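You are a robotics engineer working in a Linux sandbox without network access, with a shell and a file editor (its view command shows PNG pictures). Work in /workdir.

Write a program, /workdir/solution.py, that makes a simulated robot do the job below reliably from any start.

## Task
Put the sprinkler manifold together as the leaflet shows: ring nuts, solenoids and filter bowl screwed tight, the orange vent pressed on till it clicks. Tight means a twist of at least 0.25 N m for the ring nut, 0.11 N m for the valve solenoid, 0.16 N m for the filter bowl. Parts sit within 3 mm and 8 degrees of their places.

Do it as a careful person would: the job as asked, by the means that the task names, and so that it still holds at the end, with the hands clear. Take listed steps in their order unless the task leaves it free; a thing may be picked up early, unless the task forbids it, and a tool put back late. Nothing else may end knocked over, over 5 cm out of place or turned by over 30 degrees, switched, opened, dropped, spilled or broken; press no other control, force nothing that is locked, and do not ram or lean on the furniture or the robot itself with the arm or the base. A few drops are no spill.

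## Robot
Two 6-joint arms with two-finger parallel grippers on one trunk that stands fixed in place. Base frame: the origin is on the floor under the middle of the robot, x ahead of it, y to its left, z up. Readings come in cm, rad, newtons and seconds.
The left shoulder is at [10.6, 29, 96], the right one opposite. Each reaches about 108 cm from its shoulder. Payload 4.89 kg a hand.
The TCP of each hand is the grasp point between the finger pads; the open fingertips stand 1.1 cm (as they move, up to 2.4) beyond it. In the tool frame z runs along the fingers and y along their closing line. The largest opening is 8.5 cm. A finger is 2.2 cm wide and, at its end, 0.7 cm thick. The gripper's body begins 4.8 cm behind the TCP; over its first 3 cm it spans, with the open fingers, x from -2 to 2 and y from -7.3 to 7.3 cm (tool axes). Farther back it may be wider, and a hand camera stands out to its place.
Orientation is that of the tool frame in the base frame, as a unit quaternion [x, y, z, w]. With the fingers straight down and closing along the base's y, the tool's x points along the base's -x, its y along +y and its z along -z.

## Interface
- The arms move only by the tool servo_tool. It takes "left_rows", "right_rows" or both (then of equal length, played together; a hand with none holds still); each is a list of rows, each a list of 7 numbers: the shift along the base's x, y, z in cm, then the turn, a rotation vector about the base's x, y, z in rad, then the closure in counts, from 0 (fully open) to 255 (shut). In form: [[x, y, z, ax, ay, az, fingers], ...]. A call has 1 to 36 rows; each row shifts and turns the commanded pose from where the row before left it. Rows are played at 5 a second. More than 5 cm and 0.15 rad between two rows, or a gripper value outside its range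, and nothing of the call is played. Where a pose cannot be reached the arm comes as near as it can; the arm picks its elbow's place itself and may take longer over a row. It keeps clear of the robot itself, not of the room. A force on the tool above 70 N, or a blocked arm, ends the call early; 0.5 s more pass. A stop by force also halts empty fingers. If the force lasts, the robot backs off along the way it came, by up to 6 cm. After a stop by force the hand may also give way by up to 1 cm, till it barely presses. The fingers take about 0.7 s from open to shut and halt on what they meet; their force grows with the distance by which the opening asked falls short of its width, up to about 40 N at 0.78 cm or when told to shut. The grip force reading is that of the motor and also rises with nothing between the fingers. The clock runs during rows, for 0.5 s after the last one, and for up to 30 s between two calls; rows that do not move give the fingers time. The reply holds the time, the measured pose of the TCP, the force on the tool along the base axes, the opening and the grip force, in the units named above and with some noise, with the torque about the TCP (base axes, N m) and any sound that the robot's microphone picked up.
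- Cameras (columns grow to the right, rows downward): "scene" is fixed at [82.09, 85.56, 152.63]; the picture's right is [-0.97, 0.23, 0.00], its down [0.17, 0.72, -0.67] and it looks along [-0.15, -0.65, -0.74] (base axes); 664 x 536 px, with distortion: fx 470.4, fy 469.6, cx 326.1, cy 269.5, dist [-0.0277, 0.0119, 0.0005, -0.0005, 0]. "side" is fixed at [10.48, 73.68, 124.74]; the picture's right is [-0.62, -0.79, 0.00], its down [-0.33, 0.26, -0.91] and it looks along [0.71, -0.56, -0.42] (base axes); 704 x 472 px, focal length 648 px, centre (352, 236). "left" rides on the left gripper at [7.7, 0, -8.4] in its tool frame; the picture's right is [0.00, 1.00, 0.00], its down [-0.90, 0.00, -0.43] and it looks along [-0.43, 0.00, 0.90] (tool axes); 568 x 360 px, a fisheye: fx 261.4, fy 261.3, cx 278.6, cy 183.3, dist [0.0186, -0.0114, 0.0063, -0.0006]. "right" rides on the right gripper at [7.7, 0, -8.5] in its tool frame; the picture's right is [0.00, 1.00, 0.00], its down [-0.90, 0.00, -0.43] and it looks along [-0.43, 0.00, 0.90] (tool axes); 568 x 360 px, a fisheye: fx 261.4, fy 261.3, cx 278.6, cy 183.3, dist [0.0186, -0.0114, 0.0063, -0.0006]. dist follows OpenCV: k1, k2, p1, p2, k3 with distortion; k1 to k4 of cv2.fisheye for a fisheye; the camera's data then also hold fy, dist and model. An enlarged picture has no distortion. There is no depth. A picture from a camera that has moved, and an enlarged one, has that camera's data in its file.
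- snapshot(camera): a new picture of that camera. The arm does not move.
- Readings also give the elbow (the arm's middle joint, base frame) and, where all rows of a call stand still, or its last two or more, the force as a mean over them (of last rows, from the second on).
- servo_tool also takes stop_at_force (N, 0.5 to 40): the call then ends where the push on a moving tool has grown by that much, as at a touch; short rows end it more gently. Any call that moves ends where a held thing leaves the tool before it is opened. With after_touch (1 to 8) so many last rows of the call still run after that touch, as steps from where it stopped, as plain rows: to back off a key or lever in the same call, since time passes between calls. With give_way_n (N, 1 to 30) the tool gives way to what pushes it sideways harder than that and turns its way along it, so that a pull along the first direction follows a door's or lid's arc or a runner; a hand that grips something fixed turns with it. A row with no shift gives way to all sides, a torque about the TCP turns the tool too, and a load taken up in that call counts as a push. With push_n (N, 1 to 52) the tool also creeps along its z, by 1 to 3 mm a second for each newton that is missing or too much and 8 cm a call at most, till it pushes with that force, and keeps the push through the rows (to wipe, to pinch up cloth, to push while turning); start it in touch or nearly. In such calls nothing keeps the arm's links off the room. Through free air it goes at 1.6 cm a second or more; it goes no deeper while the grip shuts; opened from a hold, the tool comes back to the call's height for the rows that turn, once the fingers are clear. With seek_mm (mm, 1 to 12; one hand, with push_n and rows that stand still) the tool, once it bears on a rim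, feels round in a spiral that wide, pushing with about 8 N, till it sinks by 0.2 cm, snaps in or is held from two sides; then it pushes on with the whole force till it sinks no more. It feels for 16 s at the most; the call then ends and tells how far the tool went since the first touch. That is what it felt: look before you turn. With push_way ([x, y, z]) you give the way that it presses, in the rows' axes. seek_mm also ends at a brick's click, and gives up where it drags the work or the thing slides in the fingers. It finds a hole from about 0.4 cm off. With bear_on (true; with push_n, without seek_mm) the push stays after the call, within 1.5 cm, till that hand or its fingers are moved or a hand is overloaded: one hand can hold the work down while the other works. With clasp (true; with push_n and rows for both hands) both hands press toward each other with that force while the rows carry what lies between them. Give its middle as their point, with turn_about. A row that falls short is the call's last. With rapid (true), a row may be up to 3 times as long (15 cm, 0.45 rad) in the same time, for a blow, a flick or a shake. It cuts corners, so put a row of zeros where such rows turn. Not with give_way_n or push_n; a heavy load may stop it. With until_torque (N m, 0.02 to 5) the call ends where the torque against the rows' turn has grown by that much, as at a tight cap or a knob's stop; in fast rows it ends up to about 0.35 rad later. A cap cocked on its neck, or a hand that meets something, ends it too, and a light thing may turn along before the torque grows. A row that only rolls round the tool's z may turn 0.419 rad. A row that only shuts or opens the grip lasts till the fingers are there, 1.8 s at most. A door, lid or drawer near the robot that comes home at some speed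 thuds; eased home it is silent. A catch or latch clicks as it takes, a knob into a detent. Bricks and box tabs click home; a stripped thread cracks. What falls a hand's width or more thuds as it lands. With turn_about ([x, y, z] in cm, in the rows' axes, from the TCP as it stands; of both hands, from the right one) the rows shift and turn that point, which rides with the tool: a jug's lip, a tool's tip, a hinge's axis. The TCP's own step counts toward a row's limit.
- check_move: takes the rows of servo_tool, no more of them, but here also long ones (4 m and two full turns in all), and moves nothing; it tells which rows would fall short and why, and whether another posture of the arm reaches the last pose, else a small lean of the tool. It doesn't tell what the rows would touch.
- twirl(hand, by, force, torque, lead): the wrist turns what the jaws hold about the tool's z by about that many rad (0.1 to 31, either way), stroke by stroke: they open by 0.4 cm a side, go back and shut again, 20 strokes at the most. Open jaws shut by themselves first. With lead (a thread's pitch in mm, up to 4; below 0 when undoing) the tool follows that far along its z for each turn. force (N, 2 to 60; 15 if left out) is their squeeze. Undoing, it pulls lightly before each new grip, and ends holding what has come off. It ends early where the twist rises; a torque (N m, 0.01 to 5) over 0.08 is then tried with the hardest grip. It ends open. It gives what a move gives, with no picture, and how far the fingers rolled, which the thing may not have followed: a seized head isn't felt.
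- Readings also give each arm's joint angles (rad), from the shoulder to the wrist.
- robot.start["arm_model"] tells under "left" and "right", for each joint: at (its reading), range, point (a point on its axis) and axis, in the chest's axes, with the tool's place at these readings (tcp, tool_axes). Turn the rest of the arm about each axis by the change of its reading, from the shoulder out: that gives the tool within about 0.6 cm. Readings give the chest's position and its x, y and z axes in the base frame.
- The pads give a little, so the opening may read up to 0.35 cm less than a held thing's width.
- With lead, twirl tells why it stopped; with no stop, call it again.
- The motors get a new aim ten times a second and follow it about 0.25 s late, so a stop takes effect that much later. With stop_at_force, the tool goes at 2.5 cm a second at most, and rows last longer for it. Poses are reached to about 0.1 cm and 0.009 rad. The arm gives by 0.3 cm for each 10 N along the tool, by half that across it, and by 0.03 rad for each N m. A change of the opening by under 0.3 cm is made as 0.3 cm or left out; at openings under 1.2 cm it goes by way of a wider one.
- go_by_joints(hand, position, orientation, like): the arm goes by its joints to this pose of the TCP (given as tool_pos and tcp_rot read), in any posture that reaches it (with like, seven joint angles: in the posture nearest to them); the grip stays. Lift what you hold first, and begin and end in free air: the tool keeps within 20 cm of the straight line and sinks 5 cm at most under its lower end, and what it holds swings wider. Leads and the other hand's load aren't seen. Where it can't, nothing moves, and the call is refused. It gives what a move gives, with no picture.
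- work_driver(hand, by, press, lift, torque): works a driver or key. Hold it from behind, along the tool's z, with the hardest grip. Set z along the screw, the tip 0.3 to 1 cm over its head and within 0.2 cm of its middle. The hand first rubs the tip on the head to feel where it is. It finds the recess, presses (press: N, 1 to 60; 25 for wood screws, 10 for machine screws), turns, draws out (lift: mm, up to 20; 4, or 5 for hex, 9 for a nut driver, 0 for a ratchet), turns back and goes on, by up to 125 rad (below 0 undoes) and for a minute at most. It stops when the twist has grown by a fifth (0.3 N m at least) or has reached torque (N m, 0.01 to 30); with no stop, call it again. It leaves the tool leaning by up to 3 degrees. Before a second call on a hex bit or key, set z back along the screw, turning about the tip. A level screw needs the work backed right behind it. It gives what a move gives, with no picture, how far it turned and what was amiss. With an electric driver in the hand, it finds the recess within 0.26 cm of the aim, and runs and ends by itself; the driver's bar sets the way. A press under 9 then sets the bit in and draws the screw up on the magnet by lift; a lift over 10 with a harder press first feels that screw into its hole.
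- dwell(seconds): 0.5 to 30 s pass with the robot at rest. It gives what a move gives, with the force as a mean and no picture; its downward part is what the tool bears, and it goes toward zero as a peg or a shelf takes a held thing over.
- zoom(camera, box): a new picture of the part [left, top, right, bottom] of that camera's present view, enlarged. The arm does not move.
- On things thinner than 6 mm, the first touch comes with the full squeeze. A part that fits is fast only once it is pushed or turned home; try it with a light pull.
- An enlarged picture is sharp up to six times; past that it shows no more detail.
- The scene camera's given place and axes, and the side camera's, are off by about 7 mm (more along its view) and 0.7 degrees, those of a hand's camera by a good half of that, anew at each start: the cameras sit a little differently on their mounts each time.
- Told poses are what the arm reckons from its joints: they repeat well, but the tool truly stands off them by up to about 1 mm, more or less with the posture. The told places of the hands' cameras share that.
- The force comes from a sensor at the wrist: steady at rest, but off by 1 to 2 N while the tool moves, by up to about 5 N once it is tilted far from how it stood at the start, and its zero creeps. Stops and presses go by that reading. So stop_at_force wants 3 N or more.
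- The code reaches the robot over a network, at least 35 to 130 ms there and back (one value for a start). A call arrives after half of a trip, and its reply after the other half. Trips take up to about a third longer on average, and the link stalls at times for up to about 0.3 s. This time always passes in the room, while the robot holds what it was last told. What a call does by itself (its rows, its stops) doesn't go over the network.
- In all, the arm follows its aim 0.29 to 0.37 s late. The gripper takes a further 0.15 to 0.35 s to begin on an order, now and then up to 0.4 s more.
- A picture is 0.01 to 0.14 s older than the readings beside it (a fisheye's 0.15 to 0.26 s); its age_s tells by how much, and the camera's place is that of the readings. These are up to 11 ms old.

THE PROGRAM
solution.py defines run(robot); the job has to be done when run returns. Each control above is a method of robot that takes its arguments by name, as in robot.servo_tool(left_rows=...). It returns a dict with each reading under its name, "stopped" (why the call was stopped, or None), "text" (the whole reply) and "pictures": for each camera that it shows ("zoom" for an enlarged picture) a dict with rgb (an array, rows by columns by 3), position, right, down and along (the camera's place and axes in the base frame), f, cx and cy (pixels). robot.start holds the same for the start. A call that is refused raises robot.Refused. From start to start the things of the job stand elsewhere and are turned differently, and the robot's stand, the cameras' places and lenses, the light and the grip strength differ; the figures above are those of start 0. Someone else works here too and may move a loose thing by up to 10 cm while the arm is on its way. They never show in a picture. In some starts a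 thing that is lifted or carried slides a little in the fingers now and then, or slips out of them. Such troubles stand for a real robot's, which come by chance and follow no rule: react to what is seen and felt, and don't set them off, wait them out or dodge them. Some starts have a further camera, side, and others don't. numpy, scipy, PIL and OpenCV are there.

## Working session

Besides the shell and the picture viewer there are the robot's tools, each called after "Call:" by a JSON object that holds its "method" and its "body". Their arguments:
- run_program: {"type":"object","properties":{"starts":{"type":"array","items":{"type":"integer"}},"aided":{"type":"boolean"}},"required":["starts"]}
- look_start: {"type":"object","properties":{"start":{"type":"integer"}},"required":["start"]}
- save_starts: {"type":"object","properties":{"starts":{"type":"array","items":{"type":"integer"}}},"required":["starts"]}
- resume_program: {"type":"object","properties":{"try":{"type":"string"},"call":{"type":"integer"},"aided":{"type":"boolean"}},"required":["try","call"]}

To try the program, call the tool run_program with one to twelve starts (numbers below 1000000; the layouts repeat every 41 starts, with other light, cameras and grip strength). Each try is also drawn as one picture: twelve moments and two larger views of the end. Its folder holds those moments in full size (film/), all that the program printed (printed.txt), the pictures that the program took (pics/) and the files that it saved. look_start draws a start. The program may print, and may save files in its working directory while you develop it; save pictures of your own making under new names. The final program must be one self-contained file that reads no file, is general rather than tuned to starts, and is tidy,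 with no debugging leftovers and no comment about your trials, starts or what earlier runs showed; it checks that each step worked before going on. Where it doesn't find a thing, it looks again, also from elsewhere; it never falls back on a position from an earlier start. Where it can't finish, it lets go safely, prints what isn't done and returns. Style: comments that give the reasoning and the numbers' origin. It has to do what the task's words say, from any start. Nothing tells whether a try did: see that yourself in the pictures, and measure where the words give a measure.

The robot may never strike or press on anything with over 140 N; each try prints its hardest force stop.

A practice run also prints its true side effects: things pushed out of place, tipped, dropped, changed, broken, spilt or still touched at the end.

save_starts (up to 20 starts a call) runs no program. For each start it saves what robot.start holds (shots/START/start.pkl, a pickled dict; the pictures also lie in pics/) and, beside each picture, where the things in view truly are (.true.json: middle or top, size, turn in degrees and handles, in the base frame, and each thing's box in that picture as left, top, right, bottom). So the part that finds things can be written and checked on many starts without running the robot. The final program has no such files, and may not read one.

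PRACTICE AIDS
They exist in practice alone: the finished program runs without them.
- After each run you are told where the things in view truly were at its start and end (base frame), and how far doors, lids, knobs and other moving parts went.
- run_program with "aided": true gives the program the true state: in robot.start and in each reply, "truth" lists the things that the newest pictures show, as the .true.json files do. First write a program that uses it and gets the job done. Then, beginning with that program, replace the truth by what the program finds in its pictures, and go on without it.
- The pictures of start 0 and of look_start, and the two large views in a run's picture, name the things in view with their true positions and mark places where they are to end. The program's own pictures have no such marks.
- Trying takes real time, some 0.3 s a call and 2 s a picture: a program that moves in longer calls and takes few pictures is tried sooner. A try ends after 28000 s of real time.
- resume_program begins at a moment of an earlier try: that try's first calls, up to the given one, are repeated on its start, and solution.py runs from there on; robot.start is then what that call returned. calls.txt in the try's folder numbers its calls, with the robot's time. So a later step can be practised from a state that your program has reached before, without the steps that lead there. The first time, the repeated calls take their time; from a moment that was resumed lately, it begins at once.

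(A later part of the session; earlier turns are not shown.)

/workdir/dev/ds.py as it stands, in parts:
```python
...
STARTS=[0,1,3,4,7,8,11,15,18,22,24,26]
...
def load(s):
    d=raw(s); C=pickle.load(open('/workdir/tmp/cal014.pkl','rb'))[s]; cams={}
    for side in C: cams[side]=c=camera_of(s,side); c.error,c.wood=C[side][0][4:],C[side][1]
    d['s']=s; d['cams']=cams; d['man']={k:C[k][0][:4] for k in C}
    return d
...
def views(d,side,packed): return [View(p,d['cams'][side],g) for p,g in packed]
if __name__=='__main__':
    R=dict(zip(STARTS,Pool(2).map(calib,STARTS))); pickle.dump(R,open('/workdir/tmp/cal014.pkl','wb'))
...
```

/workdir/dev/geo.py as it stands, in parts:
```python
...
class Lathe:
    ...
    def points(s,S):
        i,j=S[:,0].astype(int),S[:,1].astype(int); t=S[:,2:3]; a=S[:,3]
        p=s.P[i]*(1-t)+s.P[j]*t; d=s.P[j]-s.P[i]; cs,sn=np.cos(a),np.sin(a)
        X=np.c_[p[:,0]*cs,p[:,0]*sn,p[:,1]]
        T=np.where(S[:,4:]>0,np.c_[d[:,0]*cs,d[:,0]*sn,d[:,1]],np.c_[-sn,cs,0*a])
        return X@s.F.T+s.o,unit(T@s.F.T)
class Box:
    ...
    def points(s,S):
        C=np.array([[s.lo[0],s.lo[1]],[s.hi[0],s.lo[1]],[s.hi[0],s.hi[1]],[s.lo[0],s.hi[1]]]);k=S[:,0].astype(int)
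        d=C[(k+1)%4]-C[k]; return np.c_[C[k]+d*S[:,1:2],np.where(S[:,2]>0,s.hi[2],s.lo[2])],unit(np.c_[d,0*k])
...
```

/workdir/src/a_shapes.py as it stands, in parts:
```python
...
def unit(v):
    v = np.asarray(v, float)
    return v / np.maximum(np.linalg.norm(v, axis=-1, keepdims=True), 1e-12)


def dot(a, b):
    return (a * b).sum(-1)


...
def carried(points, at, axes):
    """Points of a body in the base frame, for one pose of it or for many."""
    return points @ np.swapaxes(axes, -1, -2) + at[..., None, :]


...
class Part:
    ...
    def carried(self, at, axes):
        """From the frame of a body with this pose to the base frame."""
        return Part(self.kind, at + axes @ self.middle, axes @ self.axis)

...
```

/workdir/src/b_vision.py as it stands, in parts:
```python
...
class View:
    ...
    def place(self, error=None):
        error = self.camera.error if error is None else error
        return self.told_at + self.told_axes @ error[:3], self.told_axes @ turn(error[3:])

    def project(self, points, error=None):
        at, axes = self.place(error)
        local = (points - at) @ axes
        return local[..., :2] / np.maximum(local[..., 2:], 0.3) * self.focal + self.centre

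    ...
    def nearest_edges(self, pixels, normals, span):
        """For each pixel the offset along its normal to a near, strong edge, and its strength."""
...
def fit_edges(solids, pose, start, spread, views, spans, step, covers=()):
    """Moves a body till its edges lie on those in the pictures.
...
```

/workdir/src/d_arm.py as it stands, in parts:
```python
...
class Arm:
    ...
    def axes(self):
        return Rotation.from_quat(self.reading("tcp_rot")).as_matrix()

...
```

View /workdir/tmp/m.png

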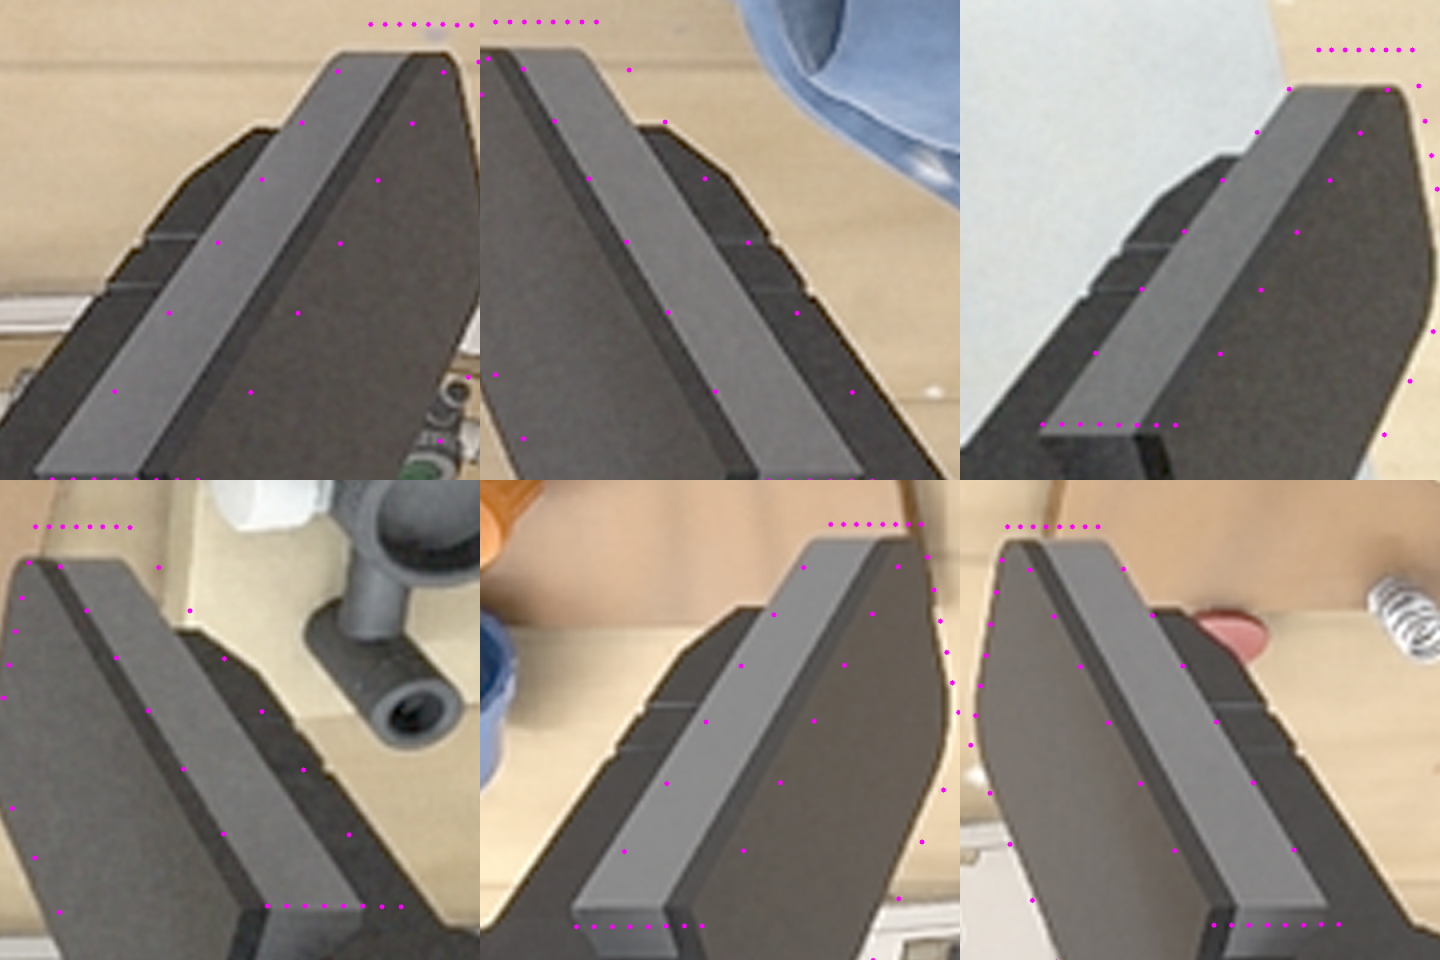

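```bash
cd /workdir/dev; cat > t_fing.py <<'E'
from ds import *
class Wire:
    def __init__(self,lines):
        self.lines=np.array(lines,float)
    def edges(self,eye,step):
        pts=[np.linspace(a,b,int(np.linalg.norm(b-a)/step)+2) for a,b in self.lines]
        return np.vstack(pts),np.vstack([np.tile(unit(p[-1]-p[0]),(len(p),1)) for p in pts])
    def distance(self,points): return np.ones(points.shape[:-1])
def lines(D):
    y,z=4.26,1.1
    L=[((1.1,y+.15,z+D[0]),(1.1,y+.6,z+D[0])),((1.1,y+.7+D[1],z-.4),(1.1,y+.7+D[1],z-3.5)),((1.1,y+.2+D[2],z-.4),(1.1,y+.2+D[2],z-3.5)),
       ((1.1,y+.3,z-3.75+D[3]),(1.1,y+.65,z-3.75+D[3])),((.6,y+D[4],z),(-.6,y+D[4],z)),((-1.1,y+D[5],z-.6),(-1.1,y+D[5],z-3.3))]
    return np.array(L)
def wire(D): L=lines(D); return Wire(np.r_[L,L*[1,-1,1]])
def one(a):
    s,D=a; d=load(s); out=[]
    for side in('left','right'):
        vs=views(d,side,d['survey'][side])
        for v in vs: v.clear[:]=np.pad(np.ones((562,562),bool),3)
        e0=d['cams'][side].error; pose=lambda x,v:(v.tool_at,v.tool_axes,x)
        R=[fit_edges([wire(D)],pose,np.r_[e0[:3]+o,0,0,0],[.4,.4,.4,.007,.007,.007],vs,(.3,.2,.12,.08,.06),0.1) for o in [(0,0,0),(.2,0,0),(-.2,0,0),(0,.2,0),(0,-.2,0)]]
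        x,q=max(R,key=lambda r:r[1]); res=[]
        for i,l in enumerate(lines(D)):
            n=np.array([[0,0,1],[0,1,0],[0,1,0],[0,0,1],[0,1,0],[0,1,0]][i]); o=[]
            for sg in(1,-1):
                p=np.linspace(*l,12)*[1,sg,1]
                for v in vs:
                    pr=lambda p:v.project(carried(p,v.tool_at,v.tool_axes),x); u=pr(p); t=unit(u[-1]-u[0]); N=np.tile([t[1],-t[0]],(12,1)); k=dot(pr(p+.01*n*[1,sg,1])-u,N)/.01
                    o+=list(v.nearest_edges(u,N,3)[0]/k)
            res.append(np.median(o))
        v=vs[0]; tip=carried(np.array([[0,0,2.]]),v.tool_at,v.tool_axes)[0]
        loc=lambda e:(tip-v.place(e)[0])@v.place(e)[1]
        out.append((q,res,(loc(x)-loc(e0))@v.camera.axes.T,1e3*(x[3:]-e0[3:]),x,e0))
    return out
if __name__=='__main__':
    D=np.array([-.12,0,0,0,0,0.]); pool=Pool(2)
    for it in range(4):
        R=sum(pool.map(one,[(s,D) for s in STARTS]),[]); res=np.array([r[1] for r in R]); off=np.array([r[2] for r in R]); rot=np.array([r[3] for r in R])
        print('D',D,'q',np.percentile([r[0] for r in R],[0,10,50]),'res',np.median(res,0),res.std(0),'\n   tip off',np.median(off,0),off.std(0),'rot',np.median(rot,0),rot.std(0)); D=D+np.median(res,0)
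    print('finger x mean/sd',np.mean([r[4] for r in R],0)*[1,1,1,1e3,1e3,1e3],np.std([r[4] for r in R],0)*[1,1,1,1e3,1e3,1e3]); print('manif x mean/sd',np.mean([r[5] for r in R],0)*[1,1,1,1e3,1e3,1e3],np.std([r[5] for r in R],0)*[1,1,1,1e3,1e3,1e3])
E
export OMP_NUM_THREADS=1; time python3 t_fing.py
```

```text
D [-0.12  0.    0.    0.    0.    0.  ] q [0.45 0.87 0.9 ] res [-0.12  0.   -0.01  0.02  0.01  0.03] [0.08 0.   0.   0.02 0.01 0.01] 
   tip off [-0.05 -0.04 -0.02] [0.09 0.11 0.08] rot [ 0.18 -0.35 -0.56] [4.17 2.85 3.44]
D [-0.24  0.   -0.01  0.02  0.01  0.03] q [0.4  0.96 0.99] res [-0.05  0.   -0.    0.    0.   -0.  ] [0.02 0.01 0.   0.01 0.   0.01] 
   tip off [-0.04 -0.04 -0.  ] [0.09 0.1  0.07] rot [-0.07 -0.78  0.57] [3.52 2.13 2.82]
D [-0.29  0.   -0.01  0.03  0.01  0.03] q [0.41 0.98 0.99] res [-0.  0.  0.  0.  0. -0.] [0.01 0.   0.   0.   0.   0.01] 
   tip off [-0.04 -0.04 -0.  ] [0.09 0.1  0.07] rot [-0.32 -0.82  0.92] [3.35 2.16 2.77]
D [-0.29  0.   -0.01  0.03  0.01  0.03] q [0.41 0.98 0.99] res [-0.  0. -0.  0.  0.  0.] [0.01 0.01 0.   0.   0.   0.01] 
   tip off [-0.04 -0.04 -0.  ] [0.09 0.1  0.07] rot [-0.41 -0.81  0.94] [3.36 2.15 2.78]
finger x mean/sd [ 0.05 -0.   -0.01  0.59  0.29  0.13] [0.2  0.26 0.43 1.99 2.42 4.2 ]
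manif x mean/sd [ 0.03  0.05 -0.01  1.52  0.53 -0.61] [0.17 0.24 0.44 4.59 3.84 4.46]
real	0m16.870s
user	0m30.802s
sys	0m1.907s
```

```bash
cd /workdir && wc -l src/*.py dev/*.py && cat dev/build.sh && cat src/a_shapes.py
```

```text
   305 src/a_shapes.py
   283 src/b_vision.py
   277 src/c_bench.py
   288 src/d_arm.py
   127 src/e_grasp.py
   415 src/f_job.py
    65 dev/calib.py
     7 dev/data.py
    28 dev/ds.py
    21 dev/ev.py
    38 dev/fitman.py
    21 dev/fitman2.py
    16 dev/fitman3.py
    42 dev/fitparts.py
   103 dev/geo.py
    93 dev/h_log.py
    24 dev/h_rec.py
    22 dev/handfit.py
    19 dev/lib.py
    30 dev/mock.py
     4 dev/resume.py
    10 dev/t_board.py
    15 dev/t_col.py
    44 dev/t_dims.py
    40 dev/t_fing.py
    29 dev/t_grasp.py
     7 dev/t_kin.py
     5 dev/t_man.py
     6 dev/t_mock.py
    30 dev/t_parts.py
    11 dev/t_plan.py
    16 dev/t_profile.py
     9 dev/t_show.py
    26 dev/t_survey.py
    17 dev/t_wcol.py
    17 dev/t_wide.py
     7 dev/truths.py
    11 dev/v1.py
     9 dev/v_load.py
    18 dev/x1.py
    36 dev/x2.py
    32 dev/x3.py
    22 dev/x4.py
    44 dev/x4lib.py
    38 dev/x5.py
    20 dev/x6.py
    93 dev/xlib.py
  2840 total
#!/bin/bash
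cd /workdir; cat src/[a-z]_*.py "$@" > solution.py; python3 -m py_compile solution.py
"""Puts the sprinkler manifold together as its leaflet shows.

Every part is a solid of revolution, so its pose is a middle and an axis. The hand cameras
find it by laying its known shape over their pictures. The left hand, which reaches all seats
with its fingers straight down, does the fitting; a part that lies on its side or out of that
hand's reach is first stood up where it can be taken from above. Each step is checked, and
whatever has moved, slid or fallen is looked for again.

Units are cm, rad, N and N m. Shapes and colours were measured in the cameras' pictures.
"""
import contextlib
import functools
import itertools
from dataclasses import dataclass

import cv2
import numpy as np
from scipy.spatial.transform import Rotation

UP = np.array([0.0, 0.0, 1.0])


class Setback(Exception):
    """A step did not work; the part is looked for and tried again."""


# ---------------------------------------------------------------- geometry

def unit(v):
    v = np.asarray(v, float)
    return v / np.maximum(np.linalg.norm(v, axis=-1, keepdims=True), 1e-12)


def dot(a, b):
    return (a * b).sum(-1)


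def turn(vector):
    """The rotation matrix of a rotation vector, or of each in a list."""
    return Rotation.from_rotvec(vector).as_matrix()


def turn_between(old, new):
    """The rotation vector, in base axes, from one orientation to another."""
    return Rotation.from_matrix(new @ np.swapaxes(old, -1, -2)).as_rotvec()


def spin(angle):
    """A turn about the vertical."""
    return turn(np.outer(angle, UP)).reshape(np.shape(angle) + (3, 3))


def frame(axis, toward=(1.0, 0.013, 0.007)):
    """Axes (as columns) with z along `axis` and x as near to `toward` as can be."""
    z = unit(axis)
    y = unit(np.cross(z, toward))
    return np.stack([np.cross(y, z), y, z], -1)


def angle_between(a, b):
    return np.arccos(np.clip(dot(unit(a), unit(b)), -1, 1))


def carried(points, at, axes):
    """Points of a body in the base frame, for one pose of it or for many."""
    return points @ np.swapaxes(axes, -1, -2) + at[..., None, :]


def circle(count):
    """Evenly spread level directions."""
    return spin(np.arange(count) * 2 * np.pi / count)[:, :, 0]


class Lathe:
    """A solid of revolution; its outline of (radius, height) runs up the outside."""

    CELL, BORDER = 0.025, 0.6

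    def __init__(self, outline, at=(0, 0, 0), axis=UP):
        self.outline = np.array(outline, float)
        self.at, self.axes = np.array(at, float), frame(axis)
        self.corner = np.array([0, self.outline[:, 1].min() - self.BORDER])
        corners = np.round((self.outline - self.corner) / self.CELL).astype(np.int32)
        solid = np.zeros(corners.max(0)[::-1] + int(self.BORDER / self.CELL), np.uint8)
        cv2.fillPoly(solid, [corners], 1)
        self.table = self.CELL * (cv2.distanceTransform(1 - solid, cv2.DIST_L2, 5)
                                  - cv2.distanceTransform(solid, cv2.DIST_L2, 5))

    def distance(self, points):
        """Signed distance from the surface (below 0 inside); it levels off at BORDER."""
        local = (points - self.at) @ self.axes
        column = np.hypot(local[..., 0], local[..., 1]) / self.CELL + 0.5
        row = (local[..., 2] - self.corner[1]) / self.CELL + 0.5
        rows, columns = self.table.shape
        return self.table[row.clip(0, rows - 1).astype(int), column.clip(0, columns - 1).astype(int)]

    def edges(self, eye, step):
        """Points and tangents on the rims, and on the flanks' silhouettes as seen from `eye`."""
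        eye = (eye - self.at) @ self.axes
        points, tangents = [], []
        for (r, z), (r2, z2) in zip(self.outline, np.roll(self.outline, -1, 0)):
            if r > 0:
                out = circle(max(12, int(2 * np.pi * r / step)))
                points.append(r * out + z * UP)
                tangents.append(np.cross(UP, out))
            if z2 - z > step and min(r, r2) > 0:
                slope = (r2 - r) / (z2 - z)
                grazing = (r + slope * (eye[2] - z)) / max(np.hypot(*eye[:2]), 1e-6)
                if abs(grazing) < 1:
                    rise = np.arange(step / 2, z2 - z, step)[:, None]
                    for sign in (-1, 1):
                        out = spin(np.arctan2(eye[1], eye[0]) + sign * np.arccos(grazing))[:, 0]
                        points.append((r + slope * rise) * out + (z + rise) * UP)
                        tangents.append(np.tile(unit(slope * out + UP), (len(rise), 1)))
        return np.vstack(points) @ self.axes.T + self.at, np.vstack(tangents) @ self.axes.T

    def skin(self):
        """Points all over the surface, close enough to leave no hole in the height map."""
        ends = zip(self.outline, np.roll(self.outline, -1, 0))
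        rings = np.vstack([np.linspace(a, b, int(np.linalg.norm(b - a) / 0.13) + 2) for a, b in ends])
        points = np.vstack([r * circle(int(48 * r) + 1) + z * UP for r, z in rings])
        return points @ self.axes.T + self.at


def rod(radius, low, high):
    return [(0, low), (radius, low), (radius, high), (0, high)]


# ---------------------------------------------------------------- the things of the job

@dataclass(eq=False)
class Kind:
    """One kind of part. Its own heights count from its underside, seat heights from the bench."""

    name: str
    outline: list      # (radius, height)
    paint: list        # (from this height on, colour)
    holds: list        # (height, width) of places where fingers get a grip; the first is the best
    seats: list        # (x, y) on the manifold
    rim: float         # its underside may first touch something at this height
    rest: float        # and comes to rest here when it is put on
    home: float        # and ends here
    pitch: float = 0   # of its thread, in mm
    tight: float = 0   # the twist that the task asks for
    either_way_up: bool = False

    def __post_init__(self):
        self.radius, self.height = np.max(self.outline, 0)
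        self.size = np.hypot(self.radius, self.height / 2)   # of a ball round it
        self.solid = Lathe(np.array(self.outline) - [0, self.height / 2])

    def hoops(self):
        """Points round its rims, on which alone it can rest."""
        return np.vstack([r * circle(12) + z * UP for r, z in self.solid.outline if r > 0])

    def area(self):
        """Of its outline, as a mean over the ways to look at it."""
        return self.dots[2][:, :160].sum(1).mean()

    def dots(self):
        """What it looks like from each tenth degree off its axis: points, colour and area.

        160 points lie on the surface in sight. 60 more form a halo just outside of it, where
        its colours must not show; they bear the number after the last colour.
        """
        random = np.random.default_rng(0)
        size = self.size + 0.4
        points, colours, areas = [], [], []
        for angle in np.radians(np.arange(0, 181, 10)):
            sight = turn([0, angle, 0])
            starts = random.uniform(-size, size, (2500, 2)) @ sight[:, :2].T
            rays = starts[:, None] + np.arange(-size, size, 0.06)[:, None] * sight[:, 2]
            distance = self.solid.distance(rays)
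            miss = distance.min(1)
            met = rays[np.arange(len(rays)), np.maximum(distance, 0).argmin(1)]
            on, halo = met[miss <= 0], met[(miss > 0.06) & (miss < 0.36)]
            share = (2 * size) ** 2 / len(rays)
            areas.append(np.r_[[share * len(on) / 160] * 160, [share * len(halo) / 60] * 60])
            on, halo = np.resize(on, (160, 3)), np.resize(halo, (60, 3))
            band = np.searchsorted([z for z, _ in self.paint[1:]], on[:, 2] + self.height / 2)
            points.append(np.r_[on, halo])
            colours.append(np.r_[band, [len(self.paint)] * 60])
        return np.array(points, np.float32), np.array(colours), np.array(areas)


@dataclass(eq=False)
class Part:
    kind: Kind
    middle: np.ndarray
    axis: np.ndarray   # from its underside to its top

    @property
    def skin(self):
        return self.kind.solid.skin @ frame(self.axis).T + self.middle

    @property
    def solid(self):
        return Lathe(self.kind.solid.outline, self.middle, self.axis)

    def carried(self, at, axes):
        """From the frame of a body with this pose to the base frame."""
        return Part(self.kind, at + axes @ self.middle, axes @ self.axis)

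    def seen_from(self, at, axes):
        return Part(self.kind, (self.middle - at) @ axes, self.axis @ axes)


VALVES, PORTS = [(0, -2.4), (9, -2.4)], [(0, 4.2), (9, 4.2)]
FILTER_HEAD, VENT_POST = [(-9, -2.4)], [(-9, 4.2)]

DIAPHRAGM = Kind(
    "diaphragm", [(0, 0), (1.85, 0), (1.85, 0.3), (0.5, 0.3), (0.5, 1.85), (0.35, 2), (0, 2)],
    [(0, "maroon"), (0.36, "white")], [(1.5, 1.0), (0.15, 3.7)], VALVES, 6.2, 5.1, 5.1)
SPRING = Kind(
    "spring", [(0.6, 0), (0.8, 0), (0.8, 2.2), (0.6, 2.2)],
    [(0, "steel")], [(1.6, 1.6), (1.1, 1.6)], VALVES, 7.1, 5.45, 5.45, either_way_up=True)
BONNET = Kind(
    "bonnet", [(0, 0), (1.9, 0), (1.9, 0.7), (2.35, 0.7), (2.35, 1), (1.5, 1), (1.5, 2.6),
               (1.3, 2.8), (0, 2.8)],
    [(0, "green")], [(2.2, 3.0), (0.85, 4.7)], VALVES, 7.7, 5.5, 5.5)
NUT = Kind(
    "ring nut", [(2.45, 0), (2.87, 0), (2.87, 1.5), (2.78, 1.8), (1.62, 1.8), (1.62, 1.5), (2.45, 1.5)],
    [(0, "grey")], [(1.2, 5.8)], VALVES, 8.3, 5.8, 5.2, pitch=3, tight=0.25)
SOLENOID = Kind(
    "solenoid", [(0, 0), (0.55, 0), (0.7, 0.15), (0.7, 1), (1.28, 1), (1.28, 3), (1.28, 3.5),
                 (1.28, 4.2), (1.08, 4.4), (0.27, 4.4), (0.27, 4.8), (0, 4.8)],
    [(0, "black"), (3, "yellow"), (3.5, "black"), (4.45, "brass")], [(3.3, 2.6), (2.4, 2.6)],
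    PORTS, 6.0, 5.4, 5.0, pitch=2, tight=0.11)
SCREEN = Kind(
    "filter screen", [(0, 0), (0.98, 0), (1.1, 0.12), (1.1, 0.8), (1, 0.8), (1, 5), (1.1, 5), (1.1, 5.68),
                      (0.98, 5.8), (0, 5.8)],
    [(0, "red"), (0.82, "mesh"), (4.98, "red")], [(4.6, 2.2), (2.9, 2.2), (1.7, 2.2)],
    FILTER_HEAD, 6.2, 5.0, 5.0, either_way_up=True)
BOWL = Kind(
    "filter bowl", [(1.83, 0), (2.12, 0), (2.12, 1.6), (1.86, 1.6), (1.86, 6.3), (1.45, 6.7), (0, 6.7),
                    (0, 5.5), (1.45, 1.5)],
    [(0, "blue")], [(4.9, 3.75), (3.5, 3.75)], FILTER_HEAD, 10.8, 5.65, 5.05, pitch=3, tight=0.16)
VENT = Kind(
    "air vent", [(0.8, 0), (1.27, 0), (1.27, 2.1), (1.46, 2.1), (1.46, 2.8), (1.05, 3.2), (0, 3.2),
                 (0, 2.1), (0.8, 2.1)],
    [(0, "orange")], [(2.3, 2.9)], VENT_POST, 7.0, 5.1, 5.0)
LEAFLET_ORDER = [DIAPHRAGM, SPRING, BONNET, NUT, SOLENOID, SCREEN, BOWL, VENT]

# The bare manifold, about the middle of its base's underside, with x along the main pipe.
BASE_SIZE = np.array([27.0, 15.0, 2.0])
MANIFOLD_BODY = (
    [Lathe([(0, 2), (2.4, 2), (2.4, 6.2), (2, 6.2), (2, 5.1), (0, 5.1)], (x, y, 0)) for x, y in VALVES]
    + [Lathe([(0, 2), (1.2, 2), (1.2, 6), (0.75, 6), (0.75, 5), (0, 5)], (x, y, 0)) for x, y in PORTS]
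    + [Lathe([(0, 2), (2, 2), (2, 5), (1.7, 5), (1.7, 6.2), (1.15, 6.2), (1.15, 5), (0, 5)], (x, y, 0))
       for x, y in FILTER_HEAD]
    + [Lathe([(0, 2), (1.2, 2), (1.2, 5), (0.75, 5), (0.75, 6.85), (0.6, 7), (0, 7)], (x, y, 0))
       for x, y in VENT_POST]
    + [Lathe(rod(1.1, -7.1, y), (x, 0, 3.4), (0, 1, 0)) for x, y in VALVES]
    + [Lathe(rod(0.8, -2.4, y), (x, 0, 3.4), (0, 1, 0)) for x, y in PORTS + VENT_POST]
    + [Lathe([(0, -13.3), (1.6, -13.3), (1.6, -11.7), (1.3, -11.7), (1.3, 12), (1.6, 12), (1.6, 13.4),
              (0, 13.4)], (0, -2.4, 3.4), (1, 1e-9, 0))])
# Spots on it, seen from above, whose colours tell where it stands and which way round.
MANIFOLD_MARKS = {
    "black": np.vstack([np.r_[seat, 6] + radius * circle(count) for seats, radius, count in (
        (VALVES, 1.9, 10), (FILTER_HEAD, 1.4, 8), (PORTS, 0.8, 6)) for seat in seats]
        + [[(x, y, 4.2) for x, _ in VALVES for y in (-6.5, -5.5)],
           [(x, y, 4.2) for x, _ in PORTS + VENT_POST for y in (1, 2)]]),
    "brass": np.array([(-12.5, y, 4.7) for y in (-3.2, -2.4, -1.6)] + [(-9, 4.2, 6.7)]),
    "white": np.array([(x, y, 4.6) for x in (-6, -3.2, 3.2, 5.9, 12.7) for y in (-2.9, -1.9)]),
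    "wood": np.array([(x, y, 2) for x in (-12.5, -4.5, 4.5, 12.5) for y in (1.5, 4, 6.5)]),
}

BOARD_SIZE = (24.0, 22.0)
LEAFLET_SIZE, LEAFLET_LEAN = (43.0, 30.3), np.radians(30)

# The gripper (a Robotiq 2F-85). Its fingertips swing forward as they shut.
WIDEST = 8.52


def fingertip(gap):
    """How far the fingertips stand beyond the TCP."""
    return np.interp(gap, [0, 1.8, 2.85, 3.85, 5.25, 6.85, WIDEST], [2.38, 2.39, 2.36, 2.26, 2.03, 1.65, 1.08])


def finger_boxes(gap):
    """Pad, its carrier, the joint behind it and the links, as (x, y, z) ranges in the tool frame."""
    y, z = gap / 2, fingertip(gap)
    boxes = [(1.1, 0.75, z - 3.75, z), (0.8, 1.35, z - 3.75, z - 1.1), (1.4, 2.4, z - 4.6, z - 3.4),
             (2.0, 3.2, z - 6.2, z - 4.4), (2.0, 5 - 0.45 * y, -9.5, z - 6.2)]
    return [((-half, half), (side * y, side * (y + thick)), (back, front))
            for half, thick, back, front in boxes for side in (-1, 1)]


# The palm, the camera on its strut and the plug opposite.
BODY_BOXES = [((-3, 3), (-4.3, 4.3), (-8, -6.3)), ((-3.8, 3.8), (-3.8, 3.8), (-19, -8)),
              ((3.8, 9.8), (-1.7, 1.7), (-12, -7.6)), ((-6, -3.8), (-2, 2), (-13, -8.5))]


@functools.cache
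def hand_points(gap):
    """Points in the hand's boxes: close ones in the fingers' ends, which go between things, and the rest."""
    def grid(boxes, step):
        return np.float32([point for box in boxes for point in itertools.product(
            *[np.linspace(a, b, int(abs(b - a) / step + 1.99)) for a, b in box])])

    return grid(finger_boxes(gap)[:4], 0.75), grid(finger_boxes(gap)[4:] + BODY_BOXES, 2.0)
```

```bash
cd /workdir && cat src/b_vision.py
```

```text
# ---------------------------------------------------------------- seeing

# Colours as log(red/green), log(blue/green) and log(brightness), each less that of the bench's
# wood in the same camera, which takes out its cast and gain: the mean, then the spread.
COLOURS = [
    ("wood", (0.0, 0.0, -0.1), (0.04, 0.07, 0.4)),
    ("board", (0.12, -0.03, -0.45), (0.04, 0.07, 0.35)),
    ("maroon", (0.52, 0.22, -0.55), (0.1, 0.07, 0.4)),
    ("red", (0.9, 0.16, -0.6), (0.19, 0.13, 0.45)),
    ("orange", (0.47, -0.48, -0.6), (0.11, 0.2, 0.55)),
    ("orange", (0.2, -0.1, 0.07), (0.05, 0.12, 0.15)),   # washed out where the light falls on it
    ("yellow", (0.0, -0.9, -0.3), (0.09, 0.3, 0.4)),
    ("brass", (0.08, -0.55, -0.6), (0.1, 0.25, 0.55)),
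    ("green", (-0.77, -0.13, -0.6), (0.17, 0.11, 0.45)),
    ("blue", (-0.62, 0.77, -0.6), (0.17, 0.1, 0.55)),
    ("grey", (-0.18, 0.33, -0.15), (0.055, 0.07, 0.4)),
    ("black", (-0.13, 0.3, -1.05), (0.07, 0.08, 0.35)),
    ("white", (-0.12, 0.27, 0.2), (0.07, 0.07, 0.3)),
    ("steel", (-0.12, 0.28, -0.15), (0.08, 0.09, 0.4)),
    ("mesh", (-0.12, 0.28, -0.2), (0.07, 0.08, 0.35)),
    ("mesh", (0.01, 0.11, -0.62), (0.045, 0.04, 0.2)),   # where it mirrors the bench
]


def tones(rgb):
    """The three numbers by which colours are told apart; the 8 calms the grain of dark pixels."""
    log = np.log(cv2.GaussianBlur(rgb.astype(np.float32), (0, 0), 0.7) + 8)
    return np.dstack([log[..., 0] - log[..., 1], log[..., 2] - log[..., 1], log.mean(-1)])


class Camera:
    """What is learnt about a hand's camera: how it truly sits, and how it shows the bench's wood."""

    def __init__(self, picture, tool_at, tool_axes):
        self.focal, self.centre = picture["f"], np.array([picture["cx"], picture["cy"]])
        self.size = np.array(picture["rgb"].shape[1::-1])
        # Its told place, in the tool frame.
        self.at = (picture["position"] - tool_at) @ tool_axes
        self.axes = tool_axes.T @ frame(picture["along"], picture["right"])
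        self.error = np.zeros(6)   # shift and turn from its told place, in its own axes
        self.wood = None


class View:
    """An enlarged picture, which is a pinhole view, taken with the fingers open by `gap`."""

    def __init__(self, picture, camera, gap):
        self.rgb, self.camera, self.gap = picture["rgb"], camera, gap
        self.size = np.array(self.rgb.shape[1::-1])
        self.focal = picture["f"]
        self.centre = np.array([picture["cx"], picture["cy"]]) - 0.5
        self.told_at = np.array(picture["position"], float)
        self.told_axes = frame(picture["along"], picture["right"])
        self.tool_axes = self.told_axes @ camera.axes.T
        self.tool_at = self.told_at - self.tool_axes @ camera.at
        self.tones = tones(self.rgb)
        self.matches = {}

        # `clear` is where the picture shows the room: not its border, nor the own fingers, whose
        # place in it is 7 mm uncertain until the camera's error is known.
        self.clear = np.pad(self.rgb[3:-3, 3:-3].max(-1) > 3, 3)
        for box in finger_boxes(gap) + BODY_BOXES[:1]:
            corners = np.array(list(itertools.product(*box)))
            corners += (0.12 if camera.error.any() else 0.7) * np.sign(corners - corners.mean(0))
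            self.hide(carried(corners, self.tool_at, self.tool_axes))

    def place(self, error=None):
        error = self.camera.error if error is None else error
        return self.told_at + self.told_axes @ error[:3], self.told_axes @ turn(error[3:])

    def project(self, points, error=None):
        at, axes = self.place(error)
        local = (points - at) @ axes
        return local[..., :2] / np.maximum(local[..., 2:], 0.3) * self.focal + self.centre

    def on_level(self, pixels, height):
        at, axes = self.place()
        rays = np.c_[(pixels - self.centre) / self.focal, np.ones(len(pixels))] @ axes.T
        return at + rays * (height - at[2]) / rays[:, 2:]

    def pick(self, pixels):
        """Row and column of these pixels; those outside the picture go to its border."""
        pixels = (pixels + 0.5).clip(0, self.size - 1).astype(np.int32)
        return pixels[..., 1], pixels[..., 0]

    def hide(self, corners):
        """Leaves out of account what lies within the outline of these points."""
        at, axes = self.place()
        pixels = self.project(corners[(corners - at) @ axes[:, 2] > 0.3]).clip(-2e4, 2e4).astype(np.int32)
        if len(pixels):
            cv2.fillConvexPoly(self.clear.view(np.uint8), cv2.convexHull(pixels), 0)
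            self.matches = {}

    def likelihoods(self):
        """The log of each colour's likelihood, per pixel."""
        channels, result = cv2.split(self.tones - self.camera.wood), {}
        for name, means, spreads in COLOURS:
            value = -0.5 * sum(((channel - mean) / spread) ** 2 for channel, mean, spread in zip(channels, means, spreads))
            result[name] = np.maximum(value - float(np.log(spreads).sum()), result.get(name, -99))
        return result

    def match(self, colour):
        """Per pixel, from 1 (surely this colour) to -1 (surely not); 0 where hidden.

        A colour has to beat the two woods and a flat chance of anything else. The parts' other
        colours, many of them near alike, count against it only where they fit far better.
        """
        if colour not in self.matches:
            rival = np.float32(-1)
            for name, value in self.likelihoods.items():
                if name != colour:
                    rival = np.maximum(rival, value - (0 if name in ("wood", "board") else 3.5))
            self.matches[colour] = ((self.likelihoods[colour] - rival) / 2.5).clip(-1, 1) * self.clear
        return self.matches[colour]

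    def layers(self, kind):
        """The matches of a kind's colours, and last the penalty for those colours in its halo."""
        own = [self.match(colour) for _, colour in kind.paint]
        return np.array(own + [-np.maximum(np.max(own, 0), 0)])

    def light(self):
        return cv2.GaussianBlur((self.rgb.astype(np.float32) / 255) ** 1.3, (0, 0), 0.8)

    def nearest_edges(self, pixels, normals, span):
        """For each pixel the offset along its normal to a near, strong edge, and its strength."""
        steps = np.arange(-span - 1, span + 1.1, 0.5)
        along = normals[:, None, None, ::-1] * [-1, 1] * np.array([-3, -1.5, 0, 1.5, 3])[:, None]
        grid = pixels[:, None, None] + normals[:, None, None] * steps[:, None, None] + along
        grid = grid.astype(np.float32).reshape(len(pixels), -1, 2)
        profile = cv2.remap(self.light, grid, None, cv2.INTER_LINEAR, borderMode=cv2.BORDER_REPLICATE)
        profile = profile.reshape(len(pixels), -1, 5, 3).mean(2)
        # Contrast relative to the light there, so that edges on black parts count as well.
        slope = np.linalg.norm(profile[:, 2:] - profile[:, :-2], axis=-1)
        slope *= 2.5 / (profile.mean((1, 2))[:, None] + 0.01) ** 0.75
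        before, here, after, steps = slope[:, :-2], slope[:, 1:-1], slope[:, 2:], steps[2:-2]
        peaks = here * (here >= after) * (here > before)
        best = np.arange(len(pixels)), (np.sqrt(peaks) * np.exp(-(steps / span) ** 2)).argmax(1)
        bend = np.minimum(before - 2 * here + after, -1e-6)[best]
        return steps[best[1]] + (0.25 * (before - after)[best] / bend).clip(-0.5, 0.5), peaks[best]


def colour_scores(kind, middles, axes, views, layers):
    """For many poses at once: the area (cm2) that the pictures confirm, and the area in sight."""
    points, colours, areas = kind.dots
    confirmed, in_sight = 0, 0
    for view, layer in zip(views, layers):
        sight = unit(middles - view.place()[0])
        index = np.round(np.degrees(angle_between(axes, sight)) / 10).astype(int)
        spots = middles[:, None] + points[index] @ frame(axes, sight).transpose(0, 2, 1)
        rows, columns = view.pick(view.project(spots))
        confirmed += dot(layer[colours[index], rows, columns], areas[index])
        in_sight += dot(view.clear[rows, columns] * (colours[index] < len(kind.paint)), areas[index])
    return confirmed, in_sight


def colour_quality(part, views):
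    """The share of the part's colours that is where it should be, from -1 to 1."""
    layers = [view.layers(part.kind) for view in views]
    confirmed, in_sight = colour_scores(part.kind, part.middle[None], part.axis[None], views, layers)
    return confirmed[0] / max(in_sight[0], 1.0)


def search_colours(kind, views, middle, axes, reach, lean, penalty, random):
    """The few poses that explain the pictures' colours best, by a random search that narrows.

    One search begins from each of `axes`; those that are weak or repeat a better one are given
    up along the way. `reach` and `lean` are the first steps' size, and `penalty` rates poses by
    what else is known.
    """
    layers = [view.layers(kind) for view in views]
    middles = np.tile(middle, (len(axes), 1))
    for stage in range(16):
        count, tries = len(axes), max(30, 400 // len(axes))
        steps = random.normal(size=(2, count, tries, 3)) * random.uniform(0.2, 1, (2, count, tries, 1))
        steps[:, :, 0] = 0
        middles = (middles[:, None] + steps[0] * max(reach * 0.78 ** stage, 0.04)).reshape(-1, 3)
        axes = unit(axes[:, None] + steps[1] * max(lean * 0.82 ** stage, 0.03)).reshape(-1, 3)
        scores = colour_scores(kind, middles, axes, views, layers)[0] / (kind.area * len(views))
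        scores -= penalty(kind, middles, axes)
        best = scores.reshape(count, tries).argmax(1) + tries * np.arange(count)
        best = best[np.argsort(-scores[best])]
        if stage >= 4:
            repeats = np.tril(angle_between(axes[best, None], axes[best]) < 0.25, -1).any(1)
            best = best[~repeats][:max(4, count * 3 // 4)]
        middles, axes = middles[best], axes[best]
        if stage == 4:   # outlines are much the same end for end
            middles, axes = np.r_[middles, middles[:3]], np.r_[axes, -axes[:3]]
    return [Part(kind, middle, axis) for middle, axis in zip(middles, axes)]


SIGHT_STEPS = np.r_[0.06, 0.1, 0.15, np.arange(0.22, 1.2, 0.12), np.arange(1.3, 9, 0.3)]


def fit_edges(solids, pose, start, spread, views, spans, step, covers=()):
    """Moves a body till its edges lie on those in the pictures.

    `pose(x, view)` gives the body's origin and axes and the camera's error for the numbers x,
    which are expected within `spread` of `start`. Edges are sought within each of `spans` (cm)
    in turn. `covers` are other solids, in the base frame, that may hide some of them.
    Returns x and the share of the edges in sight that were met, within 0.4 mm or 0.7 pixels.
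    """
    x, firmness, found = np.array(start, float), 1 / np.square(spread), []

    def misses(x):
        parts = []
        for view, points, targets, normals in found:
            origin, axes, error = pose(x, view)
            parts.append(dot(view.project(points @ axes.T + origin, error) - targets, normals))
        return np.concatenate(parts)

    for span in spans:
        found, trust, slack = [], [], []
        for view in views:
            origin, axes, error = pose(x, view)
            camera = view.place(error)[0]
            eye = (camera - origin) @ axes
            points, tangents = map(np.vstack, zip(*[solid.edges(eye, step) for solid in solids]))
            seen = view.clear[view.pick(view.project(points @ axes.T + origin, error))]
            for solid, in_base in [(s, False) for s in solids] + [(s, True) for s in covers]:
                rays = points[seen, None] + unit(eye - points[seen])[:, None] * SIGHT_STEPS[:, None]
                seen[seen] = solid.distance(rays @ axes.T + origin if in_base else rays).min(1) > -0.045
            if seen.sum() < 8:
                continue
            spots, tangents = points[seen] @ axes.T + origin, tangents[seen] @ axes.T
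            pixels = view.project(spots, error)
            normals = unit(view.project(spots + 0.01 * tangents, error) - pixels)[:, ::-1] * [1, -1]
            scale = view.focal / np.linalg.norm(spots - camera, axis=1).mean()
            offsets, strengths = view.nearest_edges(pixels, normals, max(2.5, span * scale))
            found.append((view, points[seen], pixels + normals * offsets[:, None], normals / scale))
            trust.append(np.minimum(1, strengths / 0.12) * (strengths > 0.04))
            slack += [max(0.04, 0.7 / scale)] * len(pixels)
        if not found:
            return x, 0.0
        trust = np.concatenate(trust)
        for narrowing in (2, 4, 6):
            miss = misses(x)
            slopes = np.array([(misses(x + nudge) - miss) / 1e-4 for nudge in 1e-4 * np.eye(len(x))]).T
            # Neighbouring points err together, so each counts as good to 1 mm only.
            weights = trust / (1 + (miss * narrowing / span) ** 2) ** 2 / 0.1 ** 2
            x = x - np.linalg.solve(slopes.T @ (slopes * weights[:, None]) + np.diag(firmness),
                                    slopes.T @ (weights * miss) + firmness * (x - start))
    return x, float(np.mean(trust * (np.abs(misses(x)) < slack)))


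def fit_part(part, views, spread=(0.3, 0.3, 0.3, 0.15, 0.15), toward=(1.0, 0.013, 0.007), covers=()):
    """Refines a pose by edges; `spread` is the doubt in shift and lean along the part's own axes."""
    axes = frame(part.axis, toward)

    def pose(x, view):
        return part.middle + axes @ x[:3], axes @ turn([x[3], x[4], 0]), view.camera.error

    x, quality = fit_edges([part.kind.solid], pose, np.zeros(5), spread, views,
                           (0.25, 0.18, 0.12, 0.08), 0.15, covers)
    middle, axes, _ = pose(x, views[0])
    return Part(part.kind, middle, axes[:, 2]), quality


# Directions to begin a search from when nothing is known of a part's axis.
ALL_WAYS = unit(np.vstack([[UP, -UP], circle(10), circle(5) + 1.1 * UP, circle(5) - 1.1 * UP]))


def best_pose(guesses, views, penalty, covers=()):
    """Refines guesses at a part's pose by edges; returns the best, and its edges' and colours' match.

    Colours hardly tell a part's ends apart, nor a small lean, and edges lock on to whatever is
    near. So the best guess is tried again the other way up, upright and leaning to four sides.
    """
    def tried(guess):
        lean = 0.002 if guess.axis is UP else 0.15
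        part, edges = fit_part(guess, views, (0.3, 0.3, 0.3, lean, lean), covers=covers)
        colours = colour_quality(part, views)
        doubt = penalty(part.kind, part.middle[None], part.axis[None])[0]
        return edges + colours - doubt, part, edges, colours

    results = [tried(guess) for guess in guesses]
    part = max(results, key=lambda result: result[0])[1]
    axes = [-part.axis, *unit(part.axis + 0.17 * circle(4) @ frame(part.axis).T)] + [UP] * bool(abs(part.axis[2]) > 0.8)
    results += [tried(Part(part.kind, part.middle, axis)) for axis in axes]
    return max(results, key=lambda result: result[0])[1:]
```

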